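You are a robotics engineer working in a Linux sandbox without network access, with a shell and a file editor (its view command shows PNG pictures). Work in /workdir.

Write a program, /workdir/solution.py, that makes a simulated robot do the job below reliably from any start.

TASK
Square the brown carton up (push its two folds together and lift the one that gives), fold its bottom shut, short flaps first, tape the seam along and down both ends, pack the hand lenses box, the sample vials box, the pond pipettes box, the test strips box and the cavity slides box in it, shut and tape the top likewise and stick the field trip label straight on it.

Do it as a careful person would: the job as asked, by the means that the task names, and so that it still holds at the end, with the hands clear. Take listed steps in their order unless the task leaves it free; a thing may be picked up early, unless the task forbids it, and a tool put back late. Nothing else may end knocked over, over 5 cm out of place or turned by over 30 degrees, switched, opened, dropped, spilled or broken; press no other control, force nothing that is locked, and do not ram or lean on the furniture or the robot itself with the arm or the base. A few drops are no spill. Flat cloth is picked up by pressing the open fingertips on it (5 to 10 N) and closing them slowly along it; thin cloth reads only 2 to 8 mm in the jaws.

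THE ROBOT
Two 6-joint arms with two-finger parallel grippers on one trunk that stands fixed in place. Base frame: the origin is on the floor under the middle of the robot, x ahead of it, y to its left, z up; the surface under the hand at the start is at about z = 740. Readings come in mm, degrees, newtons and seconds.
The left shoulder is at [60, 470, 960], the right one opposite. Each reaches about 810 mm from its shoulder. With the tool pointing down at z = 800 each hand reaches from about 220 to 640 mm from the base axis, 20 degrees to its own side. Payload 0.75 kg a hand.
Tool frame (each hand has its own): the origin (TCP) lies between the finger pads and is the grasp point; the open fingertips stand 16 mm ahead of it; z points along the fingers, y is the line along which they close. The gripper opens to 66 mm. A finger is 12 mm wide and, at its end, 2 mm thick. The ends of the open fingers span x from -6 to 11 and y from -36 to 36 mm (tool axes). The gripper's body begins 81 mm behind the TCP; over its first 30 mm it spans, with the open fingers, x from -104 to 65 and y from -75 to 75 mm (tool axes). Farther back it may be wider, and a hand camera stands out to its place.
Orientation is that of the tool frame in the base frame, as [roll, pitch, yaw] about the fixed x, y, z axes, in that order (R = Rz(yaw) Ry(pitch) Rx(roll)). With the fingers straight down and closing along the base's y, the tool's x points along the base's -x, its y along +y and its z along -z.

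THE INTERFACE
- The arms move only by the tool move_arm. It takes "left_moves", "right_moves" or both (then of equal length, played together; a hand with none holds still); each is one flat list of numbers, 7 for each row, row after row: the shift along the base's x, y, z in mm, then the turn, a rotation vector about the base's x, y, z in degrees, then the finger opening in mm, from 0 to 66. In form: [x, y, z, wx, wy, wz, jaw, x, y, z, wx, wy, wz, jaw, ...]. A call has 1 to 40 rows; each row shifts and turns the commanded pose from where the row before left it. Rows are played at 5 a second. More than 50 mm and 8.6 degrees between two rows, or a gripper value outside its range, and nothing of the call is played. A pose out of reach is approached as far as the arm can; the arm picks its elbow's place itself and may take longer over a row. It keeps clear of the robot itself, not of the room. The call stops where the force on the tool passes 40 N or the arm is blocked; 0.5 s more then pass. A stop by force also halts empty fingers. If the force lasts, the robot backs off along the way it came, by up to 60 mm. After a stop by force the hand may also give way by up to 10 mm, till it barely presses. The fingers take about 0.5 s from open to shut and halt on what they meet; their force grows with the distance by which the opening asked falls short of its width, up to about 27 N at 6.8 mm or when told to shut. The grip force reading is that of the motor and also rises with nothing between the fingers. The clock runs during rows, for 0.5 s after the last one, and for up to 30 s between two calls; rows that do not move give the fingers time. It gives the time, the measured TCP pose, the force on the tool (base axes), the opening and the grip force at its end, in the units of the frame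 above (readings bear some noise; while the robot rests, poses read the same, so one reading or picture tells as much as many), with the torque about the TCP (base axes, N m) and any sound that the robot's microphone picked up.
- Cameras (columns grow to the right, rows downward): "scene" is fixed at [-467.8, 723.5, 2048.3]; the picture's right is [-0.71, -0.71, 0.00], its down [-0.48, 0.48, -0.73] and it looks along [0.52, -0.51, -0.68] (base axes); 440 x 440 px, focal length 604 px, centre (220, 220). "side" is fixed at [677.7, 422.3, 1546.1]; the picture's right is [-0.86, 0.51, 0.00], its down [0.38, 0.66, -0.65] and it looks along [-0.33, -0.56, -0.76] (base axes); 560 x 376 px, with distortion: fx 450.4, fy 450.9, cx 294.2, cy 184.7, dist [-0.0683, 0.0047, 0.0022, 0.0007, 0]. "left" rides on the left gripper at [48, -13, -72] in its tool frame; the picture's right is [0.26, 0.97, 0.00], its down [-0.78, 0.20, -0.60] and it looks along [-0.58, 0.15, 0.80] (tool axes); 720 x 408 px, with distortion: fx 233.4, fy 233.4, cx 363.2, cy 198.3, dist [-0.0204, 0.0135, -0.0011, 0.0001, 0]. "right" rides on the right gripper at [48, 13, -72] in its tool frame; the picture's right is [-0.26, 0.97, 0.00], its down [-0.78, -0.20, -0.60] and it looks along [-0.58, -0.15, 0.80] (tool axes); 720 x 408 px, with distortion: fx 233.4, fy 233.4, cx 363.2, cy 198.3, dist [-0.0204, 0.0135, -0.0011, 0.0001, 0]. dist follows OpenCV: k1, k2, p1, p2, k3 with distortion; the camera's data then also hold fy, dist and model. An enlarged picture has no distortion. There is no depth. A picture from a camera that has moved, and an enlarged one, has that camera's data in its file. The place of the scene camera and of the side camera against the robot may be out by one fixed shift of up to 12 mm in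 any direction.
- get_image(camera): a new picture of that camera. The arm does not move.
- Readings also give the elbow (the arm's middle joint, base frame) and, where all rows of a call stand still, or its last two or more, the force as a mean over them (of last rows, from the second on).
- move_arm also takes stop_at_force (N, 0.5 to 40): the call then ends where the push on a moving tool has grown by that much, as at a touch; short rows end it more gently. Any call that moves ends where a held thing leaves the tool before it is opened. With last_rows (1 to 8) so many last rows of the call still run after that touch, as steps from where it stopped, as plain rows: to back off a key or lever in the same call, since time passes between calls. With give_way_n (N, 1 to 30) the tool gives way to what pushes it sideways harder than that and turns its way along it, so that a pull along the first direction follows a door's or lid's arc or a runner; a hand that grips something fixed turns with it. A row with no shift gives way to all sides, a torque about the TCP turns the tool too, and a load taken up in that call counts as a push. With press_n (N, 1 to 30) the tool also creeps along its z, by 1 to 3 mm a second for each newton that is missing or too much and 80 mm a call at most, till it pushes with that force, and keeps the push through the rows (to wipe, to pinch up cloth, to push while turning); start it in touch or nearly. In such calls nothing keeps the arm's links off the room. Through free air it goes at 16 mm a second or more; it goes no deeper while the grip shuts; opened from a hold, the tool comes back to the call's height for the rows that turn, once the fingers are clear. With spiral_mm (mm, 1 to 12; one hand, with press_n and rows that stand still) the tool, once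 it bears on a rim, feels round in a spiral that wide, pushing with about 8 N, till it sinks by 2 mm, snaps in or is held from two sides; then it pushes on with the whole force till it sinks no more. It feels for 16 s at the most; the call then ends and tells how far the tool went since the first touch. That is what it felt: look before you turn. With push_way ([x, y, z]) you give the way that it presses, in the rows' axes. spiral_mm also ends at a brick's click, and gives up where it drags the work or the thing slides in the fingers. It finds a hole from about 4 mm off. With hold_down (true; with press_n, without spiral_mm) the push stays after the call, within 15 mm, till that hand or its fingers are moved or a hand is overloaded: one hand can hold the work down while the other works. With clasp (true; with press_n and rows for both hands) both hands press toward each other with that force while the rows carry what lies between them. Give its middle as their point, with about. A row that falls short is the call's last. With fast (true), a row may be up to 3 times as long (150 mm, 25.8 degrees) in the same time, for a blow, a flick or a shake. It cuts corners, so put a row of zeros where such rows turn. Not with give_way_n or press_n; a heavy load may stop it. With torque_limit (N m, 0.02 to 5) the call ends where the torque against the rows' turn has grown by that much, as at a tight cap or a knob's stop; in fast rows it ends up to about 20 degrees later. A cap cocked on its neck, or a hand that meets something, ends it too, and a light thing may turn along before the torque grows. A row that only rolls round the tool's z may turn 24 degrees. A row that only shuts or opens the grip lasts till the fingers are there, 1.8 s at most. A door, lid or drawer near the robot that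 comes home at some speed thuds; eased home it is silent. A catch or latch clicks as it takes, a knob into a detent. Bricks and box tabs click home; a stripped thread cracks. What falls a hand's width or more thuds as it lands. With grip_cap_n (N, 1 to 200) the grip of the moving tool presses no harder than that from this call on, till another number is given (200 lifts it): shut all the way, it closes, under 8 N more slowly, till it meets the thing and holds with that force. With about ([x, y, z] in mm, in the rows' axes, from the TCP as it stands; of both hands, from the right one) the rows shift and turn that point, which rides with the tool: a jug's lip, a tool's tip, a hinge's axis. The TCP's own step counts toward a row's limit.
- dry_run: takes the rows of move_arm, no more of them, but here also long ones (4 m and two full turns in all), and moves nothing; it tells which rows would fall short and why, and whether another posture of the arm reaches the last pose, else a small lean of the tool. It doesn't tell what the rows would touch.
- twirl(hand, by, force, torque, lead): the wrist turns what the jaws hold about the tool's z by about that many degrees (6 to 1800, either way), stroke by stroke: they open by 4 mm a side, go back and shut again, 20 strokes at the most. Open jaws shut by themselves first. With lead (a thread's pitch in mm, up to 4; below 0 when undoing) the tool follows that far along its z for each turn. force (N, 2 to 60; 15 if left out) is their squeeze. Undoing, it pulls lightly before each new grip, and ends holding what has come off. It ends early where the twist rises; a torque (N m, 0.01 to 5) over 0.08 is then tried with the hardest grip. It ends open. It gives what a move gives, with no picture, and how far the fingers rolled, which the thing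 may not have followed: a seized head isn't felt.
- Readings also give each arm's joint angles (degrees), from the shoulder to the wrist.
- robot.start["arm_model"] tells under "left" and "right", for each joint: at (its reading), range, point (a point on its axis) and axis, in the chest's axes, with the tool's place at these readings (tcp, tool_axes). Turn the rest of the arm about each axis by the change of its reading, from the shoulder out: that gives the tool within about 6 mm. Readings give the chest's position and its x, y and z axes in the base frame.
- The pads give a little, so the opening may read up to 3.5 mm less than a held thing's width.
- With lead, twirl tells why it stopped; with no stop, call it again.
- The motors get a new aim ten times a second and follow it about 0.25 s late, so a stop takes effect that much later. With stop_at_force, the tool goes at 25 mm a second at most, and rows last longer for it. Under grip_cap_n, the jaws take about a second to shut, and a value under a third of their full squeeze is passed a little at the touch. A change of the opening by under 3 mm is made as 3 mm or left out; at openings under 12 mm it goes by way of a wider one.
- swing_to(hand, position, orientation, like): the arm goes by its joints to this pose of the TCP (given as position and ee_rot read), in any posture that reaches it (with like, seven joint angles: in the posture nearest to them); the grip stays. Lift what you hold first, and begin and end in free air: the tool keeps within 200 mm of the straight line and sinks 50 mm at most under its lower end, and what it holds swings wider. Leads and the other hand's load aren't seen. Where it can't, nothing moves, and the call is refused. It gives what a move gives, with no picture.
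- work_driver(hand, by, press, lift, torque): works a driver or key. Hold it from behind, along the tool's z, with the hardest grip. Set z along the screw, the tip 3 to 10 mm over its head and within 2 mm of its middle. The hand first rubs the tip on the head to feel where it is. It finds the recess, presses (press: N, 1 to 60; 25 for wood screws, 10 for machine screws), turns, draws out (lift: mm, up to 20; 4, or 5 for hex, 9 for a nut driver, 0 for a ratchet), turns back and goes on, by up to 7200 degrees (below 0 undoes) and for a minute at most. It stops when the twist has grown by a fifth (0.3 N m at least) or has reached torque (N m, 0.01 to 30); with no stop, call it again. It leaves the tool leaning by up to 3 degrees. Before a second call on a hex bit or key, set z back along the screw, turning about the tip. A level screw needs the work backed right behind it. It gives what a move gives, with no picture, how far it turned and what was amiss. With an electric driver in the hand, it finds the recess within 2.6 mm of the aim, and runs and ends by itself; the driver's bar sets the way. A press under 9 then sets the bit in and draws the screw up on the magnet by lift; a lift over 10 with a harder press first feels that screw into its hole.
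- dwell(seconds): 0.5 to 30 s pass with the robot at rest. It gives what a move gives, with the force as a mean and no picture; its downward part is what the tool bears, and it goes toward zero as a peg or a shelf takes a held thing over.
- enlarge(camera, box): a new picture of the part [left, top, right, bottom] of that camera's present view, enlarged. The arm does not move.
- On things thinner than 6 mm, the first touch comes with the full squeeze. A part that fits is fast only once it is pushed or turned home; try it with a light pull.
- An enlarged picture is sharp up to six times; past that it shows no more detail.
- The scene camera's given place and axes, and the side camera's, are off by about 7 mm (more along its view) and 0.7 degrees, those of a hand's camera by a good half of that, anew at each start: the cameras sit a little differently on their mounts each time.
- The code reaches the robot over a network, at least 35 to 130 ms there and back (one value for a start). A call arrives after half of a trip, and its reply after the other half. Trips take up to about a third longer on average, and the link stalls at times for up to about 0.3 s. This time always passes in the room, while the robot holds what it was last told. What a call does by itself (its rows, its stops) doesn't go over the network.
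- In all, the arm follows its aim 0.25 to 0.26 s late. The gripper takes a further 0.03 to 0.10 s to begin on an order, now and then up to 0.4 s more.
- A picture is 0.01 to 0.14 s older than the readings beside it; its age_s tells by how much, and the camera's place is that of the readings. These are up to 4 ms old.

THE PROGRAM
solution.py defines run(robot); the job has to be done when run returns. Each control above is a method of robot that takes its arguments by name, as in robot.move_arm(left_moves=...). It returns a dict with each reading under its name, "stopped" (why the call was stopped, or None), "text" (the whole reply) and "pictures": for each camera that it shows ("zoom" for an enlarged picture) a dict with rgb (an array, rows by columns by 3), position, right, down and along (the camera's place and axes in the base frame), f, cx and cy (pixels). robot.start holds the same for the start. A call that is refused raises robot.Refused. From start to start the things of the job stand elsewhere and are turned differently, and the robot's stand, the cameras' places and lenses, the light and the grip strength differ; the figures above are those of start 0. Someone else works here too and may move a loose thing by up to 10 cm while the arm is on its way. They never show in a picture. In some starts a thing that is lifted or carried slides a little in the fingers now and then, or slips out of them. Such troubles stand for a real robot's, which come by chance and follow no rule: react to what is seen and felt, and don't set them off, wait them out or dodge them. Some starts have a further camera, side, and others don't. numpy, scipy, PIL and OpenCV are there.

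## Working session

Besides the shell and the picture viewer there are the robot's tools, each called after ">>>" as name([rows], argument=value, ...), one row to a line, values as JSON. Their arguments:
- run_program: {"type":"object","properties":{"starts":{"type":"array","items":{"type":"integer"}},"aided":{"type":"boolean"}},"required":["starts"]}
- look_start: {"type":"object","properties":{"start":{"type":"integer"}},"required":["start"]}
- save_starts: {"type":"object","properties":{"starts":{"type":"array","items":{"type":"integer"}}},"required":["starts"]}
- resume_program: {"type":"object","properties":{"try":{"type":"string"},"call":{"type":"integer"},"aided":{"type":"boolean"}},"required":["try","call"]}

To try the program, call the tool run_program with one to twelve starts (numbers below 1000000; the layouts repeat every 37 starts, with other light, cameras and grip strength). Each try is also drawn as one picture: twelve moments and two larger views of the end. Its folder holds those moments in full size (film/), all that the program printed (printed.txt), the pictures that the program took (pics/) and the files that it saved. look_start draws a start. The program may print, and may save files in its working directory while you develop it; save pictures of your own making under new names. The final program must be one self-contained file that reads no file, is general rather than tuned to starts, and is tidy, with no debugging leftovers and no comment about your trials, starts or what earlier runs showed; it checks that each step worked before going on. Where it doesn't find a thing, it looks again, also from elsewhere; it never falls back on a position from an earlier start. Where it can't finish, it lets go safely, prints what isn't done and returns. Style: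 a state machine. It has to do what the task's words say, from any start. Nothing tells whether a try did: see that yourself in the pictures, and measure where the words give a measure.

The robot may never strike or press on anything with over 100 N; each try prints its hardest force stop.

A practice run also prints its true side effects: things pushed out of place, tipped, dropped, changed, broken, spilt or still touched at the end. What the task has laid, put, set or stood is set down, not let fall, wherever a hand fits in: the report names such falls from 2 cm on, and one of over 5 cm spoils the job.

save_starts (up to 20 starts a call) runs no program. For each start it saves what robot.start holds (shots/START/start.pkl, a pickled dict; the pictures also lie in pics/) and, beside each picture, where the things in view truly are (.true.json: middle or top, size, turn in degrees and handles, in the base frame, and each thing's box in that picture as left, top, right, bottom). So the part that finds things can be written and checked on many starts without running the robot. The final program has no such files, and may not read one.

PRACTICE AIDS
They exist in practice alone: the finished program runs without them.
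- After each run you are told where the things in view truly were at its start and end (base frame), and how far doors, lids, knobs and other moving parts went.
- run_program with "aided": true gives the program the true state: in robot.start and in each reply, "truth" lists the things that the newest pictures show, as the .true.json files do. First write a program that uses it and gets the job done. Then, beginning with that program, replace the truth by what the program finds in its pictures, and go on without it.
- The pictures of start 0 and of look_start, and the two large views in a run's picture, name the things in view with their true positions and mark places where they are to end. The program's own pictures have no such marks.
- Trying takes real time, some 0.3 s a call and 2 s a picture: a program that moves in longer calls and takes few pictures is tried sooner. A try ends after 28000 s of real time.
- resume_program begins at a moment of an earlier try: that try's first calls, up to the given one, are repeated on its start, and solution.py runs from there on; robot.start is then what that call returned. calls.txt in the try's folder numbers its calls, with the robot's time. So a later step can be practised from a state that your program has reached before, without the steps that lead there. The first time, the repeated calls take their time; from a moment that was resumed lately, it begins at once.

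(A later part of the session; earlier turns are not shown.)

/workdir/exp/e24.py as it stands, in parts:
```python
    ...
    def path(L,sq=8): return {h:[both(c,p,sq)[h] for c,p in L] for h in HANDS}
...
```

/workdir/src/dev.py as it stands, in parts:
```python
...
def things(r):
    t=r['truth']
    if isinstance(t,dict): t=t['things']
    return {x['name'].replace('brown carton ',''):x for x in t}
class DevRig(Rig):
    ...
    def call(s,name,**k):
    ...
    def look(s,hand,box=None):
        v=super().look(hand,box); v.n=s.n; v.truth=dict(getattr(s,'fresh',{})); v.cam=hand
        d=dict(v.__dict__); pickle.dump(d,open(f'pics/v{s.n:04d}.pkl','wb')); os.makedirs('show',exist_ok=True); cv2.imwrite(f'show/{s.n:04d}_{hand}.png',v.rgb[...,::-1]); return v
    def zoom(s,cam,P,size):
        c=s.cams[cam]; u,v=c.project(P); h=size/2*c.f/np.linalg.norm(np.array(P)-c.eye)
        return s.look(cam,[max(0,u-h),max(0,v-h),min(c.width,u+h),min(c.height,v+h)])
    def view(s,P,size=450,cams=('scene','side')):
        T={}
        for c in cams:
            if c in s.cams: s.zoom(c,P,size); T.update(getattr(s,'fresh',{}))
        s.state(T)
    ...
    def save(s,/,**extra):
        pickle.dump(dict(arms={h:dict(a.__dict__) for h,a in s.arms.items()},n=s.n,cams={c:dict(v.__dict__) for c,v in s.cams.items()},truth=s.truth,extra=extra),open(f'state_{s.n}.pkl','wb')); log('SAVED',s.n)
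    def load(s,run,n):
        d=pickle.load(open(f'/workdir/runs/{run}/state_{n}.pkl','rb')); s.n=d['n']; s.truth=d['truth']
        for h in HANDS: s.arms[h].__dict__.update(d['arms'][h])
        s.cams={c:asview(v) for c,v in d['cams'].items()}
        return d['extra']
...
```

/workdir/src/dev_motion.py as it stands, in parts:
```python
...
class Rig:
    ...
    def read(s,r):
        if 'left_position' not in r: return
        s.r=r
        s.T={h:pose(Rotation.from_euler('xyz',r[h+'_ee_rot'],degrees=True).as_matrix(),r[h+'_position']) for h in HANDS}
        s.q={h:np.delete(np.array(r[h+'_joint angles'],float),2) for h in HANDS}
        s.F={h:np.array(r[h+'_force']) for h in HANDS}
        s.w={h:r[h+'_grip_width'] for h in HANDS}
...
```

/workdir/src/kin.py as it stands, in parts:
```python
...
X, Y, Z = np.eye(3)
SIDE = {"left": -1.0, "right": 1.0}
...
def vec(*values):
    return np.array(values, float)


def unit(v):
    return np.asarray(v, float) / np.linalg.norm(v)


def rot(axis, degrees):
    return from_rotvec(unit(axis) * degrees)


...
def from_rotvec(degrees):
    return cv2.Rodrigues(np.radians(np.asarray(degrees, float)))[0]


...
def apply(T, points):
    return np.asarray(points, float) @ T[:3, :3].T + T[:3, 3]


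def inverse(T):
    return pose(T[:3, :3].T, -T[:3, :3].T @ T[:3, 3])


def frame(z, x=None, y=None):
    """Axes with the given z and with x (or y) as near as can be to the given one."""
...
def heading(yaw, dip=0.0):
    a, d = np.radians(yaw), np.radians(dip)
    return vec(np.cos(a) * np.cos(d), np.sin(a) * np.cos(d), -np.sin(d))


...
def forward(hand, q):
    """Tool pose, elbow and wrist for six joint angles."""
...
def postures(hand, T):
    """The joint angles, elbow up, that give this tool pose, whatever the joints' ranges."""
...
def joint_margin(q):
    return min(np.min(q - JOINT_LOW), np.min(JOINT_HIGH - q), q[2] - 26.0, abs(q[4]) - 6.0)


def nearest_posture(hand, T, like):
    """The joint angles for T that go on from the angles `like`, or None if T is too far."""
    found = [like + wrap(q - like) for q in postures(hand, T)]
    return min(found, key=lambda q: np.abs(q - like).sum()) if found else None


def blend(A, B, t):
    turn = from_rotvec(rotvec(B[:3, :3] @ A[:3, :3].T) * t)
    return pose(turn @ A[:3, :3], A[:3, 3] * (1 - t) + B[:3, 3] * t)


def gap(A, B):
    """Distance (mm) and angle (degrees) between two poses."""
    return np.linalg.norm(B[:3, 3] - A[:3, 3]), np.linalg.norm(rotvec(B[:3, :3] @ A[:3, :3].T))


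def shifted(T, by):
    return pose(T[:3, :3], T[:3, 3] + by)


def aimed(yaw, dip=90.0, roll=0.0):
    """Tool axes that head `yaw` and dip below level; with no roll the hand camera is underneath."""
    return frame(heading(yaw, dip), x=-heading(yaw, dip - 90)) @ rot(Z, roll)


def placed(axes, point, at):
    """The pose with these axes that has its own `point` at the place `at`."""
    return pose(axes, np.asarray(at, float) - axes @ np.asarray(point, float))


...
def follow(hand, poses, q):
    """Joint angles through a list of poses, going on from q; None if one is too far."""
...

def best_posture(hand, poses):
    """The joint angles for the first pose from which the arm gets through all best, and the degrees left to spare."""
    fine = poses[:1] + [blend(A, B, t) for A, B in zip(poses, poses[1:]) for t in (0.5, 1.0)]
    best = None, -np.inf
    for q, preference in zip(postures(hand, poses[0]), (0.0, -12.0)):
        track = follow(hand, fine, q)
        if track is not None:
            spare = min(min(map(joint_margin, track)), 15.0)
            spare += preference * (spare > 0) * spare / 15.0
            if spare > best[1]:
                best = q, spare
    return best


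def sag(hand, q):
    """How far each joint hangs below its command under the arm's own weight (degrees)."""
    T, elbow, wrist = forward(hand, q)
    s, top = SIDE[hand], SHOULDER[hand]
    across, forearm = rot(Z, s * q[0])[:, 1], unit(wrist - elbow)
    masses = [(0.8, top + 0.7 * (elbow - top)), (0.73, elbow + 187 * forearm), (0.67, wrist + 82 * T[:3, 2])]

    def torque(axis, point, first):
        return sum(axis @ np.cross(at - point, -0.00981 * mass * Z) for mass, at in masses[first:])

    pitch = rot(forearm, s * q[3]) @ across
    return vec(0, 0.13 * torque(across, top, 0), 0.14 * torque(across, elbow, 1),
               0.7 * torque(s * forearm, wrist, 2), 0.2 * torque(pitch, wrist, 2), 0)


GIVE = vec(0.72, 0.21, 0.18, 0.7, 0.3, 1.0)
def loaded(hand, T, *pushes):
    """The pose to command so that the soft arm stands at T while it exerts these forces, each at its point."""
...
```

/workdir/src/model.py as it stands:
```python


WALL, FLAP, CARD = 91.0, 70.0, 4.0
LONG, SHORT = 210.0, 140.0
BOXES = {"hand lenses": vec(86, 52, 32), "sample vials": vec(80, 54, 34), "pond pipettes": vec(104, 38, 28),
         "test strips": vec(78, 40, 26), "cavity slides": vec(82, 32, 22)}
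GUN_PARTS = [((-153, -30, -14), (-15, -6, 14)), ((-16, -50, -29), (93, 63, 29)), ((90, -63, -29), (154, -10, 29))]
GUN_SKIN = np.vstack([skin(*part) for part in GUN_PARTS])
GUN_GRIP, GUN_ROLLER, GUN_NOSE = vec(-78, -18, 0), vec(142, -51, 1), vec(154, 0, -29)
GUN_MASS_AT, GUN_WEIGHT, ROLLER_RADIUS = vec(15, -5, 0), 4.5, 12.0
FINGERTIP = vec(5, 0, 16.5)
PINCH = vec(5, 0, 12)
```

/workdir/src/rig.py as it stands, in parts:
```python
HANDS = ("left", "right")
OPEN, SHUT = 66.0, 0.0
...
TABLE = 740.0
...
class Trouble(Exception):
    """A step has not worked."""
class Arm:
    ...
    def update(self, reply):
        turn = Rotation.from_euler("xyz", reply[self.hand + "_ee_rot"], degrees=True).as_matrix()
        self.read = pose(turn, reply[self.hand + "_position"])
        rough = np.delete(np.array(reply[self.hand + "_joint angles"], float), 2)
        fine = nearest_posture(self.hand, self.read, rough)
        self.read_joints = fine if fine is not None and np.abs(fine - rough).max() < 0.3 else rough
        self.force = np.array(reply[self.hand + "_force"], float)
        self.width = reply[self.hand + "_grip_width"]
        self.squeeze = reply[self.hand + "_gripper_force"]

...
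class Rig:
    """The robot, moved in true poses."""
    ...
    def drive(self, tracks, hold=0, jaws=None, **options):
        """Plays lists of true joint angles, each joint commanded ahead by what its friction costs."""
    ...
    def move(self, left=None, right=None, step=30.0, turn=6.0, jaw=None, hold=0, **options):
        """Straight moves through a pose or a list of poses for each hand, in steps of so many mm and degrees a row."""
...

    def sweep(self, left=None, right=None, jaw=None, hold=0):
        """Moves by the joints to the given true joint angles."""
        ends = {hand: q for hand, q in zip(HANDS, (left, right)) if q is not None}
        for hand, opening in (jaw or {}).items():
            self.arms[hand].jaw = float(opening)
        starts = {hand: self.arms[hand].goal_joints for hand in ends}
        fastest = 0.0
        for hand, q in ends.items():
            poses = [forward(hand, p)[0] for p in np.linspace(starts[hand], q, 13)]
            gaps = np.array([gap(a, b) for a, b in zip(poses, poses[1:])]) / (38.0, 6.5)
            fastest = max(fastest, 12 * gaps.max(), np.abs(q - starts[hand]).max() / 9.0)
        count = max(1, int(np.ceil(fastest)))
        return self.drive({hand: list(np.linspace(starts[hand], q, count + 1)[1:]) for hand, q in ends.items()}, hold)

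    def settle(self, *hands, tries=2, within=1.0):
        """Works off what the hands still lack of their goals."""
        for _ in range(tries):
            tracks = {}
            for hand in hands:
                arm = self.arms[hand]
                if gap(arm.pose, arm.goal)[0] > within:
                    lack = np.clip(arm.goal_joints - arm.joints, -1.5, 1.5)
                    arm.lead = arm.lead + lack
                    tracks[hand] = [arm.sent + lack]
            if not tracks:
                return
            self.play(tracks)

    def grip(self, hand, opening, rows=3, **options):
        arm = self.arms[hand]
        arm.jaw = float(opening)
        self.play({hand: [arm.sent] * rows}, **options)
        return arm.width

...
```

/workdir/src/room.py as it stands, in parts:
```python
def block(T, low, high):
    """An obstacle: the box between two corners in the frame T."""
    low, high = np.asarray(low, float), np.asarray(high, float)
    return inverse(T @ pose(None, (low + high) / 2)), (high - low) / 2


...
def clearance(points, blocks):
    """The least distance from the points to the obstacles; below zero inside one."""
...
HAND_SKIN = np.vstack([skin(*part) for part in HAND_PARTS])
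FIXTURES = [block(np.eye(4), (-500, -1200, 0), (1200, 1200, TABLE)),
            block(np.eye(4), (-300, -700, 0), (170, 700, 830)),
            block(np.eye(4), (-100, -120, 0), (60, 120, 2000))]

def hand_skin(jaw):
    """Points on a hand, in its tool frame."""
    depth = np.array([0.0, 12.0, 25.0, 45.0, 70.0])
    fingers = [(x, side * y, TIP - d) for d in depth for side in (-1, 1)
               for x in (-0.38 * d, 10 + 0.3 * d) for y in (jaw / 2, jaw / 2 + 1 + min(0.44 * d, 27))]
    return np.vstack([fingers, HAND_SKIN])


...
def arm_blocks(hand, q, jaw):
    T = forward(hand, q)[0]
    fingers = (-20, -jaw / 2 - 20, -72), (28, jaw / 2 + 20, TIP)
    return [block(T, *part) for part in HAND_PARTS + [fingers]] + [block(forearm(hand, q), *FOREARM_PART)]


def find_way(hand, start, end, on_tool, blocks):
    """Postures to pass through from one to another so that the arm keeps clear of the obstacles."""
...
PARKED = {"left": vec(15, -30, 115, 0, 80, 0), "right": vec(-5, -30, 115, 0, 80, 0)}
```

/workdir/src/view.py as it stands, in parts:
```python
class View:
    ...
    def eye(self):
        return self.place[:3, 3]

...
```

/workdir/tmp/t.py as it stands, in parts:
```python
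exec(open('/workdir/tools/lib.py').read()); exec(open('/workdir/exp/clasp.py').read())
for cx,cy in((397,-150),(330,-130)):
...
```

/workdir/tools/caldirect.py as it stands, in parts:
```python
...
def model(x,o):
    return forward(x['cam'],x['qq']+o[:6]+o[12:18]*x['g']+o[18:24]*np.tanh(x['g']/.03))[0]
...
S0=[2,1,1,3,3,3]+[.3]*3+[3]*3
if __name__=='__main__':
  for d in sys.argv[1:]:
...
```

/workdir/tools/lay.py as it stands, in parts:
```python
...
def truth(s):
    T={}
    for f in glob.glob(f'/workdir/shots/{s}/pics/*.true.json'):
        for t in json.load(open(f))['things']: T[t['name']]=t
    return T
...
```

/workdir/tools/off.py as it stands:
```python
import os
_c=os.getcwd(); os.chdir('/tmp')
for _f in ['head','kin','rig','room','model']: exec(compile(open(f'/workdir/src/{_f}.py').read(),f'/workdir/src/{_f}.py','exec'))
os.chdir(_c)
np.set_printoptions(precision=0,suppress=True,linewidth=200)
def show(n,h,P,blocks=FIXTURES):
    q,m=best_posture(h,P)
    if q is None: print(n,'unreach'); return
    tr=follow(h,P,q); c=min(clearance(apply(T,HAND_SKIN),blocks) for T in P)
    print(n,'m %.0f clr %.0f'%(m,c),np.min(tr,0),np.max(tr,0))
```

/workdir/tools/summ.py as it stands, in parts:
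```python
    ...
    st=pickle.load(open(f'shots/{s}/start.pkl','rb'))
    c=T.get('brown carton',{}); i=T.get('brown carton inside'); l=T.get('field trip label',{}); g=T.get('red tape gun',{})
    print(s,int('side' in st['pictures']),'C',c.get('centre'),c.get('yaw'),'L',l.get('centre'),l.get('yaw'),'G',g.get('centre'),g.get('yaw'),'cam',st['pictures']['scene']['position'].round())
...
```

View /workdir/tmp/a.png

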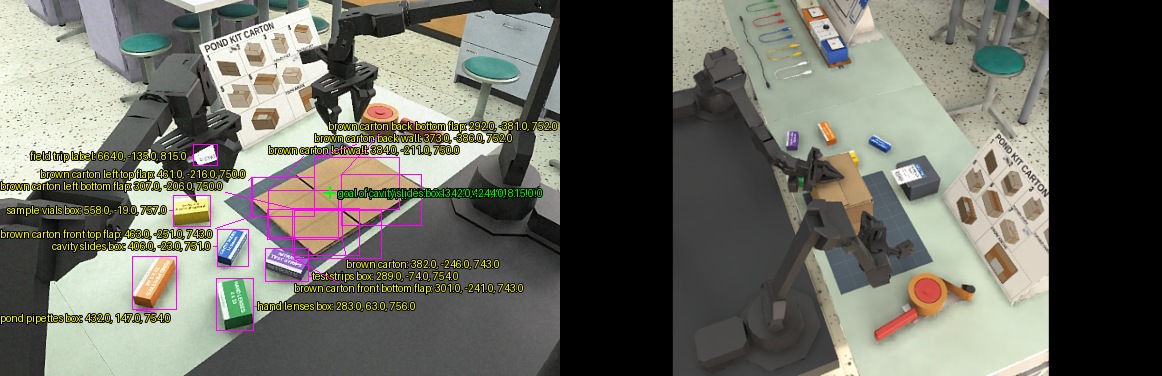

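```bash
cd /workdir; python3 - <<'E'
s=open('src/room.py').read()
s=s.replace('''            block(np.eye(4), (-300, -700, 0), (170, 700, 830)),
            block(np.eye(4), (-100, -120, 0), (60, 120, 2000))]''','''            block(np.eye(4), (-300, -700, 0), (170, 700, 830))]''')
open('src/room.py','w').write(s)
E
cat >> src/model.py <<'E'
MAT = TABLE + 1.0
SIDES = ("front", "right", "back", "left")


class Carton:
    """The carton: u runs along its front wall, v toward its top flaps, w toward its back wall."""

    ROLL = {"lying": 0.0, "bottom up": -90.0, "upright": 90.0}

    def __init__(self, stance, x, y, yaw, opening=90.0, bottom=(0, 0, 0, 0), top=(0, 0, 0, 0)):
        self.stance, self.x, self.y, self.yaw, self.opening = stance, x, y, yaw, opening
        self.flaps = {"bottom": np.array(bottom, float), "top": np.array(top, float)}

    def but(self, **changes):
        return Carton(**{**dict(stance=self.stance, x=self.x, y=self.y, yaw=self.yaw, opening=self.opening),
                         **self.flaps, **changes})

    @property
    def pose(self):
        """The frame in the middle of the four walls."""
        height = {"lying": CARD + SHORT / 2 * np.sin(np.radians(self.opening)),
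                  "bottom up": WALL / 2 + FLAP + 2, "upright": WALL / 2 + 2}[self.stance]
        return pose(rot(Z, self.yaw) @ rot(X, self.ROLL[self.stance]), (self.x, self.y, MAT + height))

    @property
    def rim(self):
        """The level frame between the hinges of the upper long flaps: x along the seam, y away from the robot."""
        return pose(rot(Z, self.yaw), self.pose[:3, 3] + Z * WALL / 2)

    @property
    def foot(self):
        """The level frame under the middle of the front wall of the lying carton."""
        return pose(rot(Z, self.yaw), vec(self.x, self.y, MAT)) @ pose(None, -X * self.slant[0] / 2)

    @property
    def slant(self):
        return rot(Y, -self.opening) @ X * SHORT

    def panels(self):
        """Each wall and flap by name, as a frame and two corners of a box in it."""
        corner, C, panels = -(X * LONG + self.slant) / 2, self.pose, {}
        for k, (side, edge) in enumerate(zip(SIDES, (X * LONG, self.slant, -X * LONG, -self.slant))):
            along, half = unit(edge), np.linalg.norm(edge) / 2
            W = C @ pose(np.column_stack([along, Y, np.cross(along, Y)]), corner + edge / 2)
            reach = WALL / 2 - CARD * (k % 2)
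            panels[side] = W, (-half, -reach, -CARD), (half, reach, 0)
            for end, sign in (("bottom", -1), ("top", 1)):
                hinge = W @ pose(rot(X, sign * self.flaps[end][k]), (0, sign * reach, -CARD / 2))
                panels[side, end] = (hinge, (3 - half, min(0, sign * FLAP), -CARD / 2),
                                     (half - 3, max(0, sign * FLAP), CARD / 2))
            corner = corner + edge
        return panels

    def corners(self):
        return np.vstack([apply(T, list(itertools.product(*zip(low, high)))) for T, low, high in self.panels().values()])

    def hull(self):
        inside = apply(inverse(self.pose), self.corners())
        return block(self.pose, inside.min(0), inside.max(0))
E
cat > src/moves.py <<'E'


SITE = dict(x=322.0, y=-162.0, yaw=-90.0)


def pushing(hand, T, force, point=FINGERTIP):
    """The command with which the hand stands at T and exerts this force at a point of its tool frame."""
    return loaded(hand, T, (np.asarray(force, float), apply(T, point)))


def chisel(hand, F, u, z, force=(0, 0, 0)):
    """A fingertip set against a fold of the lying carton, whose foot frame is F."""
    axes, tip = (aimed(0, 55, 90), FINGERTIP) if hand == "left" else (aimed(180, 55, 90), FINGERTIP - Y * OPEN / 2)
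    return pushing(hand, F @ placed(axes, tip, (u, -25, z)), F[:3, :3] @ force, tip)


def raised_fold(F, angle, push=0.0, bend=0.0, off=0.0):
    """The right fingertip in the fold that gives, at this angle of the end wall, pushing toward the other fold."""
    out, onward = rot(Y, -angle) @ X, rot(Y, -angle) @ Z
    u, _, z = vec(LONG / 2, 0, CARD) + out * (SHORT + off)
    toward = -unit(X * LONG + out * SHORT) if not bend else -out
    return chisel("right", F, u, z, toward * push + onward * bend)


def clasp(hand, C, grip, dip=0.0, force=0.0, off=0.0):
    """Both fingertips on an end wall of the carton, whose middle frame is C; grip is their place and roll."""
    v, w, roll = grip
    inward = -SIDE[hand] * X
    axes = rot(Z, SIDE[hand] * dip) @ frame(inward, x=Y * roll)
    T = C @ placed(axes, FINGERTIP, vec(0, v, w) - inward * (LONG / 2 + CARD + off))
    return pushing(hand, T, C[:3, :3] @ inward * force)


def on_short_flap(hand, B, angle, off=0.0, radius=38.0, force=0.0):
    """The fingertips on the outer face of an upper short flap that stands at this angle; B is the rim frame."""
    s = SIDE[hand]
    flap = rot(Y, -s * angle)
    at = vec(s * (LONG / 2 + 2), 0, -CARD) + flap @ vec(s * (2 + off), 0, radius)
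    axes = aimed(90 + s * 90, np.interp(angle, [-50, 0, 90, 135], [15, 25, 52, 60]))
    return pushing(hand, B @ placed(axes, FINGERTIP, at), B[:3, :3] @ flap @ X * -s * force)


def wedge(B, z):
    """The open right fingers, upright between the short flaps."""
    return B @ placed(rot(X, -10) @ frame(-Z, x=-Y), FINGERTIP, (0, 33, z - CARD))


def on_near_flap(B, angle, off=0.0, force=0.0):
    """The edge of the left fingers on the outer face of the near long flap."""
    flap, edge = rot(X, -angle), FINGERTIP + 5 * X
    at = vec(0, -SHORT / 2 - 2, 0) + flap @ vec(-50, -2 - off, 58)
    return pushing("left", B @ placed(frame(heading(0, 45), x=Y), edge, at), B[:3, :3] @ flap @ Y * force, edge)


def on_far_flap(B, angle, u=84.0, radius=52.0):
    """The right jaws round the side edge of the far long flap."""
    return B @ pose(rot(X, angle), (0, SHORT / 2 + 2, 0)) @ placed(aimed(180, 15, 180), FINGERTIP, (u, 0, radius))


def holding_down(B, u, w, z=0.0, force=0.0):
    """The shut left fingers, lying nearly flat on the shut flaps."""
    edge = FINGERTIP + 5 * X
    return pushing("left", B @ placed(aimed(73, 24), edge, (u, w, CARD / 2 + z)), -Z * force, edge)


def gun_in_hand(swing, pitch=0.0):
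    """The gun's pose in the tool frame: with a swing of -90 as it is picked up, with none along the fingers."""
    return pose(rot(Y, 90 + swing), PINCH) @ placed(frame(-Z, x=-X) @ rot(Z, pitch), GUN_GRIP + (0, 0, -12), (0, 0, 0))


def gun_on_seam(B, u, z, rake):
    """The gun with its roller's middle at this place in the plane of the seam and its handle `rake` above level."""
    return B @ placed(frame(Y, x=rot(Y, -rake) @ -X), GUN_ROLLER, (u, 0, z))
E
cat > src/job.py <<'E'


class Job:
    """The states of the job; each returns the name of the next one."""

    def __init__(self, rig, eyes):
        self.rig, self.eyes = rig, eyes
        self.carton, self.boxes, self.gun, self.label = None, {}, None, None
        self.load = {hand: np.zeros((0, 3)) for hand in HANDS}
        self.in_hand = None

    # Moving about

    def things(self, *left_out):
        """The loose and fixed things of the room as obstacles."""
        blocks = FIXTURES + [block(T, -BOXES[name] / 2, BOXES[name] / 2)
                             for name, T in self.boxes.items() if name not in left_out]
        if self.carton and "carton" not in left_out:
            blocks.append(self.carton.hull())
        if self.gun is not None and "gun" not in left_out:
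            blocks += [block(self.gun, *part) for part in GUN_PARTS]
        if self.label is not None:
            blocks.append(block(self.label, (-62, -50, -80), (62, 96, 2)))
        return blocks

    def go(self, hand, joints, jaw=None, without=()):
        arm, other = self.rig.arms[hand], self.rig.arms["left" if hand == "right" else "right"]
        blocks = self.things(*without) + arm_blocks(other.hand, other.joints, other.width)
        on_tool = np.vstack([hand_skin(max(arm.width, jaw or 0)), self.load[hand]])
        why = self.rig.sweep(hand, find_way(hand, arm.goal_joints, joints, on_tool, blocks), jaw)
        if why:
            raise Trouble(f"the {hand} arm was held up on its way ({why})")

    def begin(self, hand, poses, jaw=None, without=()):
        """Brings a hand through free air to the first of these poses, in a posture that serves for all of them."""
        joints, spare = best_posture(hand, poses)
        if spare < -2:
            raise Trouble(f"the {hand} arm cannot reach {poses[0][:3, 3].round()}")
        self.go(hand, joints, jaw, without)

    def park(self, *hands):
        for hand in hands:
            self.go(hand, PARKED[hand])

    # The flat carton

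    def survey(self):
        self.eyes.calibrate()
        self.park(*HANDS)
        self.carton, self.boxes, self.gun, self.label = self.eyes.everything()
        return "open_carton"

    def open_carton(self):
        rig, F = self.rig, self.carton.foot
        left_end, right_end = -LONG / 2, LONG / 2 + SHORT
        arc = [raised_fold(F, a) for a in (0, 45, 90, 135)]
        self.begin("left", [chisel("left", F, left_end - 14, z) for z in (45, 0)], SHUT)
        self.begin("right", [chisel("right", F, right_end + 14, 45)] + arc, OPEN)
        rig.move(left=chisel("left", F, left_end - 14, 8), right=chisel("right", F, right_end + 14, 8), step=15)
        rig.move(left=chisel("left", F, left_end - 14, 0, -6 * Z), right=chisel("right", F, right_end + 14, 0, -6 * Z),
                 step=4, hold=1)
        tips = {"left": FINGERTIP, "right": FINGERTIP - Y * OPEN / 2}
        level = {hand: apply(rig.arms[hand].pose, tips[hand])[2] - MAT for hand in HANDS}
        log("level", level)
        FL, FR = shifted(F, Z * (level["left"] + DEV.get("zl", 1.5))), shifted(F, Z * (level["right"] + DEV.get("zr", 4.5)))

        def span():
            return np.linalg.norm(np.subtract(*[apply(rig.arms[hand].pose, tips[hand]) for hand in HANDS]))

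        rig.move(left=[chisel("left", FL, left_end - 12, 3), chisel("left", FL, left_end - 6, 0)],
                 right=[raised_fold(FR, 1, off=12), raised_fold(FR, 0, off=6)], step=4, hold=1)
        rig.settle(*HANDS, within=0.6)
        rig.move(left=chisel("left", FL, left_end + 1, 0, X * 6), right=raised_fold(FR, 0, 6, off=-1), step=3, hold=1)
        flat = span()
        rig.move(right=raised_fold(FR, 8, 8, off=-1), step=5)
        log("span", flat, span())
        rig.move(left=chisel("left", FL, left_end, 0, X * 20), right=raised_fold(FR, 12, 20), step=4, hold=1)
        log("span", span())
        rig.move(right=[raised_fold(FR, a, 20) for a in (20, 28)], step=8, hold=1)
        log("span", span())
        peek(self)
        if not 5 < flat - span() < 20:
            raise Trouble("the fold did not give")
        rig.move(left=[chisel("left", FL, left_end, 0, X * 12)] * 4,
                 right=[raised_fold(FR, a, 14) for a in (40, 55, 70, 84)], step=12)
        rig.move(right=raised_fold(FR, 86, 18, 5), step=6)
        peek(self)
        rig.move(left=[chisel("left", FL, left_end - 20, 5), chisel("left", FL, left_end - 120, 130)])
        rig.move(right=[raised_fold(FR, a, push, 6) for a, push in ((95, 18), (105, 16), (120, 12), (134, 10))], step=12)
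        peek(self)
        rig.move(right=[raised_fold(FR, a, off=off) for a, off in ((125, 0), (110, 0), (95, 0), (85, 8), (75, 70))], step=16)
        self.carton = self.eyes.carton(self.carton.but(opening=85, **dict(zip("xy", F[:2, 3]))))
        return "stand_bottom_up"

    def carry_carton(self, end, grip, dips, turn):
        """Clasps the carton by its end walls, turns it about its length and sets it down as `end`."""
        rig, A, B = self.rig, self.carton.pose, end.pose
        back = B @ pose(rot(X, -turn))
        way = [(A, dips[0]), (shifted(A, 12 * Z), dips[0])]
        for t in np.linspace(0, 1, 2 + abs(turn) // 22):
            C = blend(A, back, t) @ pose(rot(X, turn * t))
            lowest = apply(C @ inverse(A), self.carton.corners())[:, 2].min()
            way.append((shifted(C, Z * (MAT + 48 - lowest)), dips[0] + (dips[1] - dips[0]) * t))
        way.append((shifted(B, 14 * Z), dips[1]))

        def both(*stops, **how):
            return {hand: [clasp(hand, C, grip, dip, **how) for C, dip in stops] for hand in HANDS}

        for hand in HANDS:
            self.begin(hand, [clasp(hand, shifted(A, 25 * Z), grip, dips[0], off=50)] + both(*way)[hand], 40.0)
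        rig.move(**both(way[0], off=12), hold=1)
        rig.move(**both(way[0], force=9), step=4, hold=1)
        rig.move(**both(*way[1:], force=9), step=16)
        peek(self)
        rig.move(**both((shifted(B, Z), dips[1]), force=9), step=4, hold=1)
        rig.move(**both((shifted(B, Z), dips[1]), off=10), step=5)
        rig.move(**both((shifted(B, 25 * Z), dips[1]), off=55))
        self.carton = self.eyes.carton(end)

    def stand_bottom_up(self):
        self.carry_carton(self.carton.but(stance="bottom up", opening=90, **SITE), (0, 40, 1), (0, 0), -90)
        return "fold_short_flaps"

    # Shutting the upper end

    @property
    def end(self):
        return "top" if self.carton.stance == "upright" else "bottom"

    def fold_short_flaps(self):
        rig, B = self.rig, self.carton.rim
        first = dict(zip(HANDS, self.carton.flaps[self.end][[3, 1]]))
        for hand in HANDS:
            self.begin(hand, [on_short_flap(hand, B, first[hand], 45)] + [on_short_flap(hand, B, a) for a in (45, 135)], 30.0)
        rig.move(**{hand: on_short_flap(hand, B, first[hand], 8) for hand in HANDS}, step=15, hold=1)
        rig.move(**{hand: [on_short_flap(hand, B, a, force=4) for a in np.linspace(first[hand], 118, 9)] for hand in HANDS},
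                 step=9, hold=1)
        peek(self)
        rig.move(**{hand: [on_short_flap(hand, B, a, off, r) for a, off, r in ((95, 0, 38), (70, 3, 38), (40, 50, 70))]
                    for hand in HANDS}, step=18)
        folded = self.carton.flaps[self.end] * (1, 0, 1, 0) + (0, 63, 0, 63)
        self.carton = self.eyes.carton(self.carton.but(**{self.end: folded}))
        return "fold_long_flaps"

    def long_flaps(self):
        """The angles of the near and the far long flap at the upper end."""
        return self.carton.flaps[self.end][[2, 0] if self.end == "top" else [0, 2]]

    def fold_long_flaps(self):
        rig, B = self.rig, self.carton.rim
        near, far = self.long_flaps()
        self.begin("right", [wedge(B, 100), wedge(B, -22)], OPEN)
        self.begin("left", [shifted(on_near_flap(B, near, 25), 60 * Z)] + [on_near_flap(B, a) for a in (near, 45, 90)], SHUT)
        rig.move(left=on_near_flap(B, near, 15), right=wedge(B, 25))
        rig.move(right=wedge(B, -22), step=6, hold=1)
        peek(self)
        rig.move(left=[on_near_flap(B, a, force=4.5) for a in np.linspace(near, 90, 8)], step=10, hold=1)
        peek(self)
        rig.move(right=wedge(B, -14), jaw={"right": 15}, step=3)
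        rig.move(right=wedge(B, 105))
        self.begin("right", [on_far_flap(B, far, 150, 65)] + [on_far_flap(B, a) for a in (far, 30, 78)], 50.0)
        rig.move(right=[on_far_flap(B, far, 125), on_far_flap(B, far)], step=20, hold=1)
        rig.grip("right", SHUT)
        rig.move(right=[on_far_flap(B, a) for a in np.linspace(far, 78, 8)[1:]], step=10, hold=1)
        peek(self)
        rig.move(left=shifted(rig.left.pose, 60 * Z))
        self.carton = self.carton.but(**{self.end: (60, 88, 60, 88)})
        self.begin("left", [holding_down(B, -5, 10, z) for z in (60, 0)])
        rig.move(left=holding_down(B, -5, 10, 12, 3), step=10)
        rig.grip("right", 10)
        rig.move(right=on_far_flap(B, 78, 150), step=10)
        rig.move(left=holding_down(B, -5, 10, 0, 12), right=shifted(on_far_flap(B, 78, 170), 90 * Z), step=20, hold=1)
        self.carton = self.eyes.carton(self.carton.but(**{self.end: (90, 90, 90, 90)}))
        return "fetch_gun"

    def run(self, state="survey"):
        while state:
            mark(self, state)
            state = getattr(self, state)()
E
python3 - <<'E'
s=open('/workdir/src/rig.py').read()
a=s.index('    def sweep('); b=s.index('    def settle(')
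s=s[:a]+'''    def sweep(self, hand, way, jaw=None):
        """Moves one arm by its joints through a list of true postures."""
        arm, track = self.arms[hand], []
        if jaw is not None:
            arm.jaw = float(jaw)
        for a, b in zip([arm.goal_joints] + way, way):
            poses = [forward(hand, q)[0] for q in np.linspace(a, b, 13)]
            gaps = np.array([gap(A, B) for A, B in zip(poses, poses[1:])]) / (38.0, 6.5)
            count = int(np.ceil(max(12 * gaps.max(), np.abs(b - a).max() / 9.0, 1)))
            track += list(np.linspace(a, b, count + 1)[1:])
        return self.drive({hand: track})

'''+s[b:]
open('/workdir/src/rig.py','w').write(s)
E
cat > src/dev2.py <<'E'
SURVEY={'right':[[-18,-9,112,-1,82,-8],[1,2,95,-4,85,-59],[35,-1,111,-37,36,-90],[50,10,95,-45,80,-45],[44,-21,140,-5,26,8],[37,-15,110,-2,81,27],[47,26,63,3,100,18],[47,29,64,0,87,107],[33,14,97,37,71,70],[10,7,101,50,81,85]],
'left':[[61,41,41,0,86,1],[47,35,52,4,96,57],[50,-2,98,-3,80,41],[70,5,105,-45,70,-8],[54,6,102,-19,44,-85],[19,2,96,-9,79,-110],[29,3,90,-3,91,-31],[21,10,98,51,100,2],[41,10,99,23,67,-32],[35,28,64,30,100,-11]]}
def sweep2(g,ends):
    starts={h:g.arms[h].goal_joints for h in ends}; n=1
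    for h,q in ends.items():
        P=[forward(h,p)[0] for p in np.linspace(starts[h],q,13)]
        n=max(n,12*(np.array([gap(a,b) for a,b in zip(P,P[1:])])/(38,6.5)).max(),np.abs(q-starts[h]).max()/9)
    g.drive({h:list(np.linspace(starts[h],q,int(np.ceil(n))+1)[1:]) for h,q in ends.items()},1)
class TrueEyes:
    def __init__(s,rig): s.rig=rig
    def calibrate(s):
        g=s.rig; views=[]
        for k in range(10):
            sweep2(g,{h:vec(*SURVEY[h][k]) for h in HANDS}); views+=[g.look(h) for h in HANDS]
        r=calibrate(g,views); log('cal',len(r),np.median(r),(r<1).mean()); os.system('rm -rf show')
    def see(s,P,size=500,show=True):
        g=s.rig; T={}
        for c in g.cams:
            if show and (c=='side' or 'side' not in g.cams): g.zoom(c,P,size)
            else: g.call('enlarge',camera=c,box=[0,0,g.cams[c].width,g.cams[c].height])
            T.update(g.fresh)
        return T
    def everything(s):
        T=s.rig.truth; P=lambda t:pose(rot(Z,t['yaw']),t['centre'])
        return s.carton(Carton('lying',350,-200,-90,2)),{k:P(T[k+' box']) for k in BOXES},P(T['red tape gun']),P(T['field trip label'])
    def carton(s,guess):
        T=s.see(guess.pose[:3,3]); s.rig.state(T)
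        from scipy.optimize import least_squares
        fl={e:[T.get(f'{k} {e} flap',{}).get('now',a) for k,a in zip(SIDES,guess.flaps[e])] for e in ('bottom','top')}
        op=[T[k+' wall']['now'] if k!='back' else 180-T[k+' wall']['now'] for k in SIDES[1:] if k+' wall' in T]
        c=guess.but(opening=np.mean(op) if op else guess.opening,**fl)
        def miss(p):
            r=[]
            for k,(W,lo,hi) in c.but(x=p[0],y=p[1],yaw=p[2]).panels().items():
                n='brown carton' if k=='front' else k+' wall' if isinstance(k,str) else f'{k[0]} {k[1]} flap'
                if n in T: r.append(apply(W,(np.array(lo)+hi)/2)-T[n]['centre'])
            return np.ravel(r)
        f=least_squares(miss,[c.x,c.y,c.yaw]); c=c.but(x=f.x[0],y=f.x[1],yaw=f.x[2])
        log('   CARTON',c.stance,f.x,'open %.1f'%c.opening,'res',np.abs(f.fun.reshape(-1,3)).max(0),'dz %.1f'%-f.fun[2::3].mean()); return c
DEV={}
def peek(job,size=450):
    if DEV.get('peek',1): job.rig.state(job.eyes.see(job.carton.pose[:3,3]+30*Z,size))
class Stop(BaseException): pass
def mark(job,state):
    log('==',state,job.rig.n)
    if job.rig.n!=DEV.get('loaded'): job.rig.save(state=state,job={k:v for k,v in job.__dict__.items() if k not in('rig','eyes','carton')},carton=job.carton and dict(job.carton.__dict__))
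    if state==DEV.get('stop') and job.rig.n!=DEV.get('loaded') or not hasattr(job,state): raise Stop
def start(robot,run=None,n=None,state=None,quiet=True,eyes=None,**dev):
    DEV.update(dev); g=DevRig(robot); g.quiet=quiet; job=Job(g,(eyes or TrueEyes)(g))
    if run:
        e=g.load(run,n); DEV['loaded']=n; job.__dict__.update(e.get('job',{})); state=state or e.get('state')
        if e.get('carton'): job.carton=Carton.__new__(Carton); job.carton.__dict__.update(e['carton'])
    return job,state or 'survey'
def play(job,state):
    try: job.run(state)
    except Stop: pass
    except Trouble as t: log('TROUBLE',t); peek(job)
E
cat > tools/mk.sh <<'E'
#!/bin/bash
# build dev solution.py: mk.sh 'python args for start()'  or  mk.sh exp/X.py
cd /workdir; cat src/head.py src/kin.py src/rig.py src/view.py src/room.py src/model.py src/moves.py src/dev.py src/job.py src/dev2.py > solution.py
if [ -f "$1" ]; then cat "$1" >> solution.py; else printf 'def run(robot):\n    play(*start(robot,%s))\n' "$1" >> solution.py; fi
python3 -c "import ast;ast.parse(open('solution.py').read())"
E
cat > tools/fake.py <<'E'
# offline dry run of the job with perfect tracking: fake.py START [state]
import sys,os,pickle,json,glob
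sys.path.insert(0,'/workdir/tools'); from lay import truth
os.chdir('/tmp')
for _f in ['head','kin','rig','view','room','model','moves','dev','job','dev2']: exec(compile(open(f'/workdir/src/{_f}.py').read(),f'/workdir/src/{_f}.py','exec'))
log=print
class Fake:
    def __init__(s):
        s.q={h:PARKED[h].copy() for h in HANDS}; s.T={h:forward(h,s.q[h])[0] for h in HANDS}; s.jaw={h:66 for h in HANDS}; s.t=0; s.start=s.reply(); s.reset()
    def reset(s): s.m={h:(99,999) for h in HANDS}
    def reply(s):
        r={'stopped':None,'time_s':s.t}
        for h in HANDS:
            q=s.q[h]+sag(h,s.q[h]); T=forward(h,q)[0]
            r.update({h+'_ee_rot':Rotation.from_matrix(T[:3,:3]).as_euler('xyz',degrees=True),h+'_position':T[:3,3],h+'_joint angles':np.insert(q,2,0),h+'_force':np.zeros(3),h+'_grip_width':s.jaw[h],h+'_gripper_force':0})
        return r
    def move_arm(s,**k):
        for h in HANDS:
            R=np.reshape(k.get(h+'_moves',[]),(-1,7))
            for r in R:
                assert np.linalg.norm(r[:3])<=50 and np.linalg.norm(r[3:6])<=8.6,r
                s.T[h]=pose(from_rotvec(r[3:6])@s.T[h][:3,:3],s.T[h][:3,3]+r[:3]); s.q[h]=nearest_posture(h,s.T[h],s.q[h]); s.jaw[h]=r[6]
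                s.m[h]=np.minimum(s.m[h],(joint_margin(s.q[h]),clearance(apply(s.T[h],HAND_SKIN),JOB.things('carton'))))
        s.t+=.2*max(len(k.get(h+'_moves',[]))/7 for h in HANDS)+.6
        return s.reply()
class FakeEyes:
    def calibrate(s): pass
    def everything(s):
        T=truth(START); P=lambda t:pose(rot(Z,t['yaw']),t['centre']); c=T['brown carton']; p=apply(P(c),(70,0,0))
        return Carton('lying',*p[:2],c['yaw'],2),{k:P(T[k+' box']) for k in BOXES if k+' box' in T},pose(rot(Z,10),(439,-519 if START==8 else -580,769)),P(T['field trip label'])
    def carton(s,g): return g
    def __getattr__(s,n): return lambda g=None,*a,**k:g
def peek(*a): pass
def mark(job,state):
    print('   ',{h:np.round(m) for h,m in ROB.m.items()},'t%.0f'%ROB.t); ROB.reset(); print('==',state)
    if not hasattr(job,state): raise Stop
if __name__=='__main__':
    START=int(sys.argv[1]); ROB=Fake(); JOB=Job(Rig(ROB),FakeEyes()); DEV['fake']=1
    try: JOB.run()
    except Stop: pass
E
python3 tools/fake.py 8
```

```text
    {'left': array([ 99, 999]), 'right': array([ 99, 999])} t0
== survey
    {'left': array([ 46., 302.]), 'right': array([ 46., 304.])} t2
== open_carton
level {'left': np.float64(-15.888310532522041), 'right': np.float64(-7.027814153510803)}
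span 330.234844143411 327.9060361555296
span 284.7894503719902
span 278.15349333661806Traceback (most recent call last):
  File "/workdir/tools/fake.py", line 39, in <module>
    try: JOB.run()
         ~~~~~~~^^
  File "/workdir/src/job.py", line 179, in run
    state = getattr(self, state)()
  File "/workdir/src/job.py", line 83, in open_carton
    raise Trouble("the fold did not give")
Trouble: the fold did not give
```

```bash
cd /workdir; sed -i 's/^log=print$/log=print; GIVE=GIVE*0/' tools/fake.py; python3 tools/fake.py 8; sed -i 's/(0, 40, 1), (0, 0), -90/(0, 40, -1), (0, -10), -90/' src/job.py; python3 tools/fake.py 8 | tail -12
```

```text
    {'left': array([ 99, 999]), 'right': array([ 99, 999])} t0
== survey
    {'left': array([ 46., 302.]), 'right': array([ 46., 304.])} t2
== open_carton
level {'left': np.float64(-5.341906380922751), 'right': np.float64(-4.0213147217597225)}
span 347.88608669134265 347.9708021136903
span 351.45519127307386
span 345.68510491682633
    {'left': array([ 99, 999]), 'right': array([ 99, 999])} t0
== survey
    {'left': array([ 46., 302.]), 'right': array([ 46., 304.])} t2
== open_carton
level {'left': np.float64(-5.341906380922751), 'right': np.float64(-4.0213147217597225)}
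span 347.88608669134265 347.9708021136903
span 351.45519127307386
span 345.68510491682633Traceback (most recent call last):
  File "/workdir/tools/fake.py", line 39, in <module>
    try: JOB.run()
         ~~~~~~~^^
  File "/workdir/src/job.py", line 179, in run
    state = getattr(self, state)()
  File "/workdir/src/job.py", line 83, in open_carton
    raise Trouble("the fold did not give")
Trouble: the fold did not give
Traceback (most recent call last):
  File "/workdir/tools/fake.py", line 39, in <module>
    try: JOB.run()
         ~~~~~~~^^
  File "/workdir/src/job.py", line 179, in run
    state = getattr(self, state)()
  File "/workdir/src/job.py", line 83, in open_carton
    raise Trouble("the fold did not give")
Trouble: the fold did not give
```

```bash
cd /workdir; sed -i 's/GIVE=GIVE\*0$/GIVE=GIVE*0; FRICTION=FRICTION*0/' tools/fake.py; python3 tools/fake.py 8 2>&1 | tail -16;  sed -i 's/(0, 40, -1), (0, -10), -90/(0, 40, 1), (0, 0), -90/' src/job.py; python3 tools/fake.py 8 2>&1 | tail -8
```

```text
    {'left': array([ 99, 999]), 'right': array([ 99, 999])} t0
== survey
    {'left': array([ 46., 299.]), 'right': array([ 46., 301.])} t2
== open_carton
level {'left': np.float64(-0.06784814632885627), 'right': np.float64(-0.018985365464004644)}
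span 348.12610634429984 347.70865943186124
span 348.87915677701227
span 341.5245397618127
    {'left': array([-5., 10.]), 'right': array([34.,  6.])} t35
== stand_bottom_up
    {'left': array([-6.,  7.]), 'right': array([28., 23.])} t60
== fold_short_flaps
    {'left': array([25., 37.]), 'right': array([37., 14.])} t81
== fold_long_flaps
    {'left': array([14., 94.]), 'right': array([30., 80.])} t125
== fetch_gun
    {'left': array([-5., 10.]), 'right': array([34.,  6.])} t35
== stand_bottom_up
    {'left': array([21., 20.]), 'right': array([-5., 26.])} t57
== fold_short_flaps
    {'left': array([-4., 62.]), 'right': array([-5., 34.])} t81
== fold_long_flaps
    {'left': array([14., 94.]), 'right': array([30., 80.])} t125
== fetch_gun
```

```bash
cd /workdir; python3 - <<'E'
s=open('src/kin.py').read()
a=s.index('def best_posture('); b=s.index('def sag(')
s=s[:a]+'''def best_posture(hand, poses):
    """The joint angles for the first of these poses, and the degrees that the joints keep to spare through all."""
    fine = poses[:1] + [blend(A, B, t) for A, B in zip(poses, poses[1:]) for t in (0.5, 1.0)]
    found = postures(hand, poses[0])
    track = follow(hand, fine, found[0]) if found else None
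    return (found[0], min(map(joint_margin, track))) if track else (None, -np.inf)


'''+s[b:]
s=s.replace("abs(q[4]) - 6.0","q[4] - 6.0")
open('src/kin.py','w').write(s)
E
python3 - <<'E'
exec(open('/workdir/tools/off.py').read()); exec(open('/workdir/src/moves.py').read()); GIVE=GIVE*0
for x,y,yaw in ((390,-203,-90),(340,-230,-90),(340,-230,-105),(340,-230,-75)):
    c=Carton('lying',x,y,yaw,2); F=c.foot; print(x,y,yaw)
    show(' L','left',[chisel('left',F,-119,45),chisel('left',F,-105,0),chisel('left',F,-225,130)])
    show(' R','right',[raised_fold(F,a) for a in (0,45,90,135)])
A=Carton('lying',390,-140,-90).pose; B=Carton('bottom up',**SITE).pose; U=Carton('upright',**SITE).pose
for roll in (1,-1):
  for h in HANDS:
    show(f'stand {roll} {h}',h,[clasp(h,C,(0,40,roll),d) for C,d in ((A,0),(shifted(blend(A,B,.5),80*Z),0),(B,0))])
    for turn in (180,-180):
      show(f'   flip {turn}',h,[clasp(h,C,(10,0,roll),d) for C,d in [(B,-25)]+[(shifted(B,40*Z)@pose(rot(X,turn*t)),-25+55*t) for t in (0,.25,.5,.75,1)]+[(U,30)]])
E
```

```text
390 -203 -90
 L m 2 clr 33 [  40.   18.   86.   45.   28. -172.] [  51.   47.  108.   50.   38. -166.]
 R m 33 clr 56 [ -1.   6. 109.  44.  39. -49.] [ 37.  24. 130.  57.  52.   3.]
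340 -230 -90
 L m 7 clr 30 [  48.   16.   88.   45.   23. -166.] [  58.   46.  112.   50.   33. -160.]
 R m 29 clr 56 [ -7.  -3. 123.  46.  35. -59.] [ 39.  20. 140.  58.  52.  -2.]
340 -230 -105
 L m -4 clr 33 [  39.   29.   72.   41.   42. -179.] [  51.   53.   90.   45.   53. -173.]
 R m 19 clr 28 [ -5. -10. 123.  46.  25. -70.] [ 40.  15. 154.  84.  41.  13.]
340 -230 -75
 L m 3 clr -14 [  65.   10.   94.   21.    9. -124.] [  67.   43.  122.   28.   15. -117.]
 R m 39 clr 56 [ -5.   2. 121.  39.  45. -54.] [ 37.  26. 125.  49.  62. -13.]
stand 1 left m -30 clr 45 [ 41.  37.  97. 124.  62. 116.] [ 45.  50.  99. 130.  69. 205.]
   flip 180 m -146 clr 13 [  46.   27.   98.   94.   32. -321.] [  53.   42.  110.  143.   66. -130.]
   flip -180 m 26 clr 13 [  47.   27.  101.   94.   32. -138.] [ 56.  42. 113. 148.  65.  64.]
stand 1 right m -18 clr 45 [ -3.  24. 123.  87.  90. 106.] [  1.  42. 128.  91.  91. 193.]
   flip 180 m -170 clr 13 [  -4.    5.  130.   73.   60. -345.] [   2.   30.  145.   93.   92. -147.]
   flip -180 m 18 clr 13 [  -4.    5.  134.   73.   60. -157.] [  2.  29. 149.  96.  90.  41.]
stand -1 left m 19 clr 4 [ 40.  39.  95. 123.  62. -63.] [ 45.  51.  98. 131.  69.  24.]
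   flip 180 m 26 clr 44 [  45.   27.   96.   91.   32. -139.] [ 52.  42. 110. 142.  66.  48.]
   flip -180 m -72 clr 44 [ 48.  27. 100.  91.  32.  39.] [ 57.  41. 114. 149.  65. 247.]
stand -1 right m 28 clr 4 [ -3.  26. 120.  87.  90. -73.] [  1.  42. 127.  91.  91.  12.]
   flip 180 m 12 clr 44 [  -3.    3.  128.   72.   60. -163.] [  3.  31. 143.  93.  92.  30.]
   flip -180 m -48 clr 44 [ -4.   3. 135.  72.  60.  21.] [  3.  28. 151.  96.  90. 223.]
```

```bash
cd /workdir; python3 - <<'E'
s=open('src/moves.py').read()
s=s.replace('(aimed(0, 55, 90), FINGERTIP) if hand','(aimed(0, 55, -90), FINGERTIP) if hand')
s+='''

def carrying_gun(G, hold, force=(0, 0, 0)):
    """The command that has the gun at G while its roller exerts this force; the gun gives a little in the jaws."""
    roller, middle, pivot = apply(G, [GUN_ROLLER, GUN_MASS_AT, GUN_GRIP])
    torque = G[:3, 2] @ (np.cross(roller - pivot, -np.asarray(force)) + np.cross(middle - pivot, -GUN_WEIGHT * Z)) / 1000
    pitch = np.sign(torque) * np.interp(abs(torque), [0, 0.5, 0.8, 2.0], [0, 2.3, 7.0, 8.0])
    T = G @ pose(None, GUN_GRIP) @ pose(rot(Z, -pitch)) @ pose(None, -GUN_GRIP) @ inverse(hold)
    return loaded("right", T, (GUN_WEIGHT * Z, middle), (np.asarray(force, float), roller))


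def lifting_gun(G, angle):
    """The upright right hand on the handle of the gun that lies at G, raised about its nose by this angle."""
    T = G @ inverse(gun_in_hand(-90))
    pinch = apply(inverse(G) @ T, PINCH)
    return placed(T[:3, :3], PINCH, apply(G @ pose(rot(Y, angle), GUN_NOSE), pinch - GUN_NOSE))
'''
open('src/moves.py','w').write(s)
s=open('src/job.py').read()
s=s.replace('(0, 40, 1), (0, 0), -90','(0, 40, -1), (0, -12), -90')
s=s.replace('''    def run(self, state''','''    # The tape

    def fetch_gun(self):
        rig, G = self.rig, self.gun
        low = lifting_gun(G, 0)
        self.begin("right", [shifted(low, 110 * Z), low, lifting_gun(G, 60)], 45.0)
        rig.move(right=[shifted(low, 40 * Z), shifted(low, 2 * Z)], step=20, hold=1)
        if abs(rig.grip("right", SHUT) - 21.6) > 3:
            raise Trouble("the gun's handle is not in the jaws")
        high = shifted(lifting_gun(G, 60), 110 * Z)
        rig.move(right=[lifting_gun(G, a) for a in (10, 20, 30, 40, 50, 60)] + [high], step=20)
        self.eyes.gun_in_hand()
        rig.move(right=placed(rot(G[:3, 1], -22) @ high[:3, :3], PINCH, apply(high, PINCH) - 50 * G[:3, 0]), hold=3)
        self.gun_home, self.gun = G, None
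        self.in_hand = self.eyes.gun_in_hand()
        self.load["right"] = apply(self.in_hand, GUN_SKIN)
        return "tape_seam"

    def run(self, state''')
open('src/job.py','w').write(s)
s=open('src/dev2.py').read()
s=s.replace("        T=s.rig.truth; P=","        s.see(vec(400,-100,750),900); T=s.rig.truth; P=")
s=s.replace("        g=s.rig; views=[]\n","        g=s.rig; views=[]\n        if 'loaded' in DEV: return\n")
s=s.replace("DEV={}","""    def gun_in_hand(s,B=None):
        g=s.rig
        for c in g.cams:
            g.call('enlarge',camera=c,box=[0,0,g.cams[c].width,g.cams[c].height])
            if 'red tape gun' in g.fresh: break
        else: log('gun unseen'); return gun_in_hand(9)
        t=g.fresh['red tape gun']; I=inverse(g.right.pose); c=apply(I,t['centre']); h=apply(I,t['handles'][0]); d=c-h
        sw=np.degrees(np.arctan2(d[0],d[2])); p=np.degrees(np.arcsin(d[1]/np.linalg.norm(d)))-10.4
        H=pose(gun_in_hand(sw,p)[:3,:3],c); r=apply(g.right.pose@H,GUN_ROLLER)
        log('   gun pivot',apply(H,GUN_GRIP+(0,0,-12)),'swing %.1f pitch %.1f w %.1f'%(sw,p,g.right.width),'roller',r if B is None else apply(inverse(B),r),'carton',g.fresh.get('brown carton',{}).get('centre'))
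        return H@pose(None,GUN_GRIP)@pose(rot(Z,-p))@pose(None,-GUN_GRIP)
DEV={}""")
open('src/dev2.py','w').write(s)
E
sed -i "s/    def carton(s,g): return g/    def carton(s,g): return g\n    def gun_in_hand(s,*a): return gun_in_hand(9)/; s/h+'_grip_width':s.jaw\[h\]/h+'_grip_width':max(s.jaw[h],21.6)/" tools/fake.py; python3 tools/fake.py 8 2>&1 | grep -v -E "span|level"; tools/mk.sh "'011_start8',31"
```

```text
    {'left': array([ 99, 999]), 'right': array([ 99, 999])} t0
== survey
    {'left': array([ 46., 299.]), 'right': array([ 46., 301.])} t2
== open_carton
    {'left': array([22., 10.]), 'right': array([34.,  6.])} t31
== stand_bottom_up
    {'left': array([20.,  9.]), 'right': array([28., 22.])} t49
== fold_short_flaps
    {'left': array([25., 43.]), 'right': array([37., 15.])} t70
== fold_long_flaps
    {'left': array([14., 94.]), 'right': array([30., 80.])} t114
== fetch_gun
    {'left': array([ 99, 999]), 'right': array([27., 49.])} t128
== tape_seam
```

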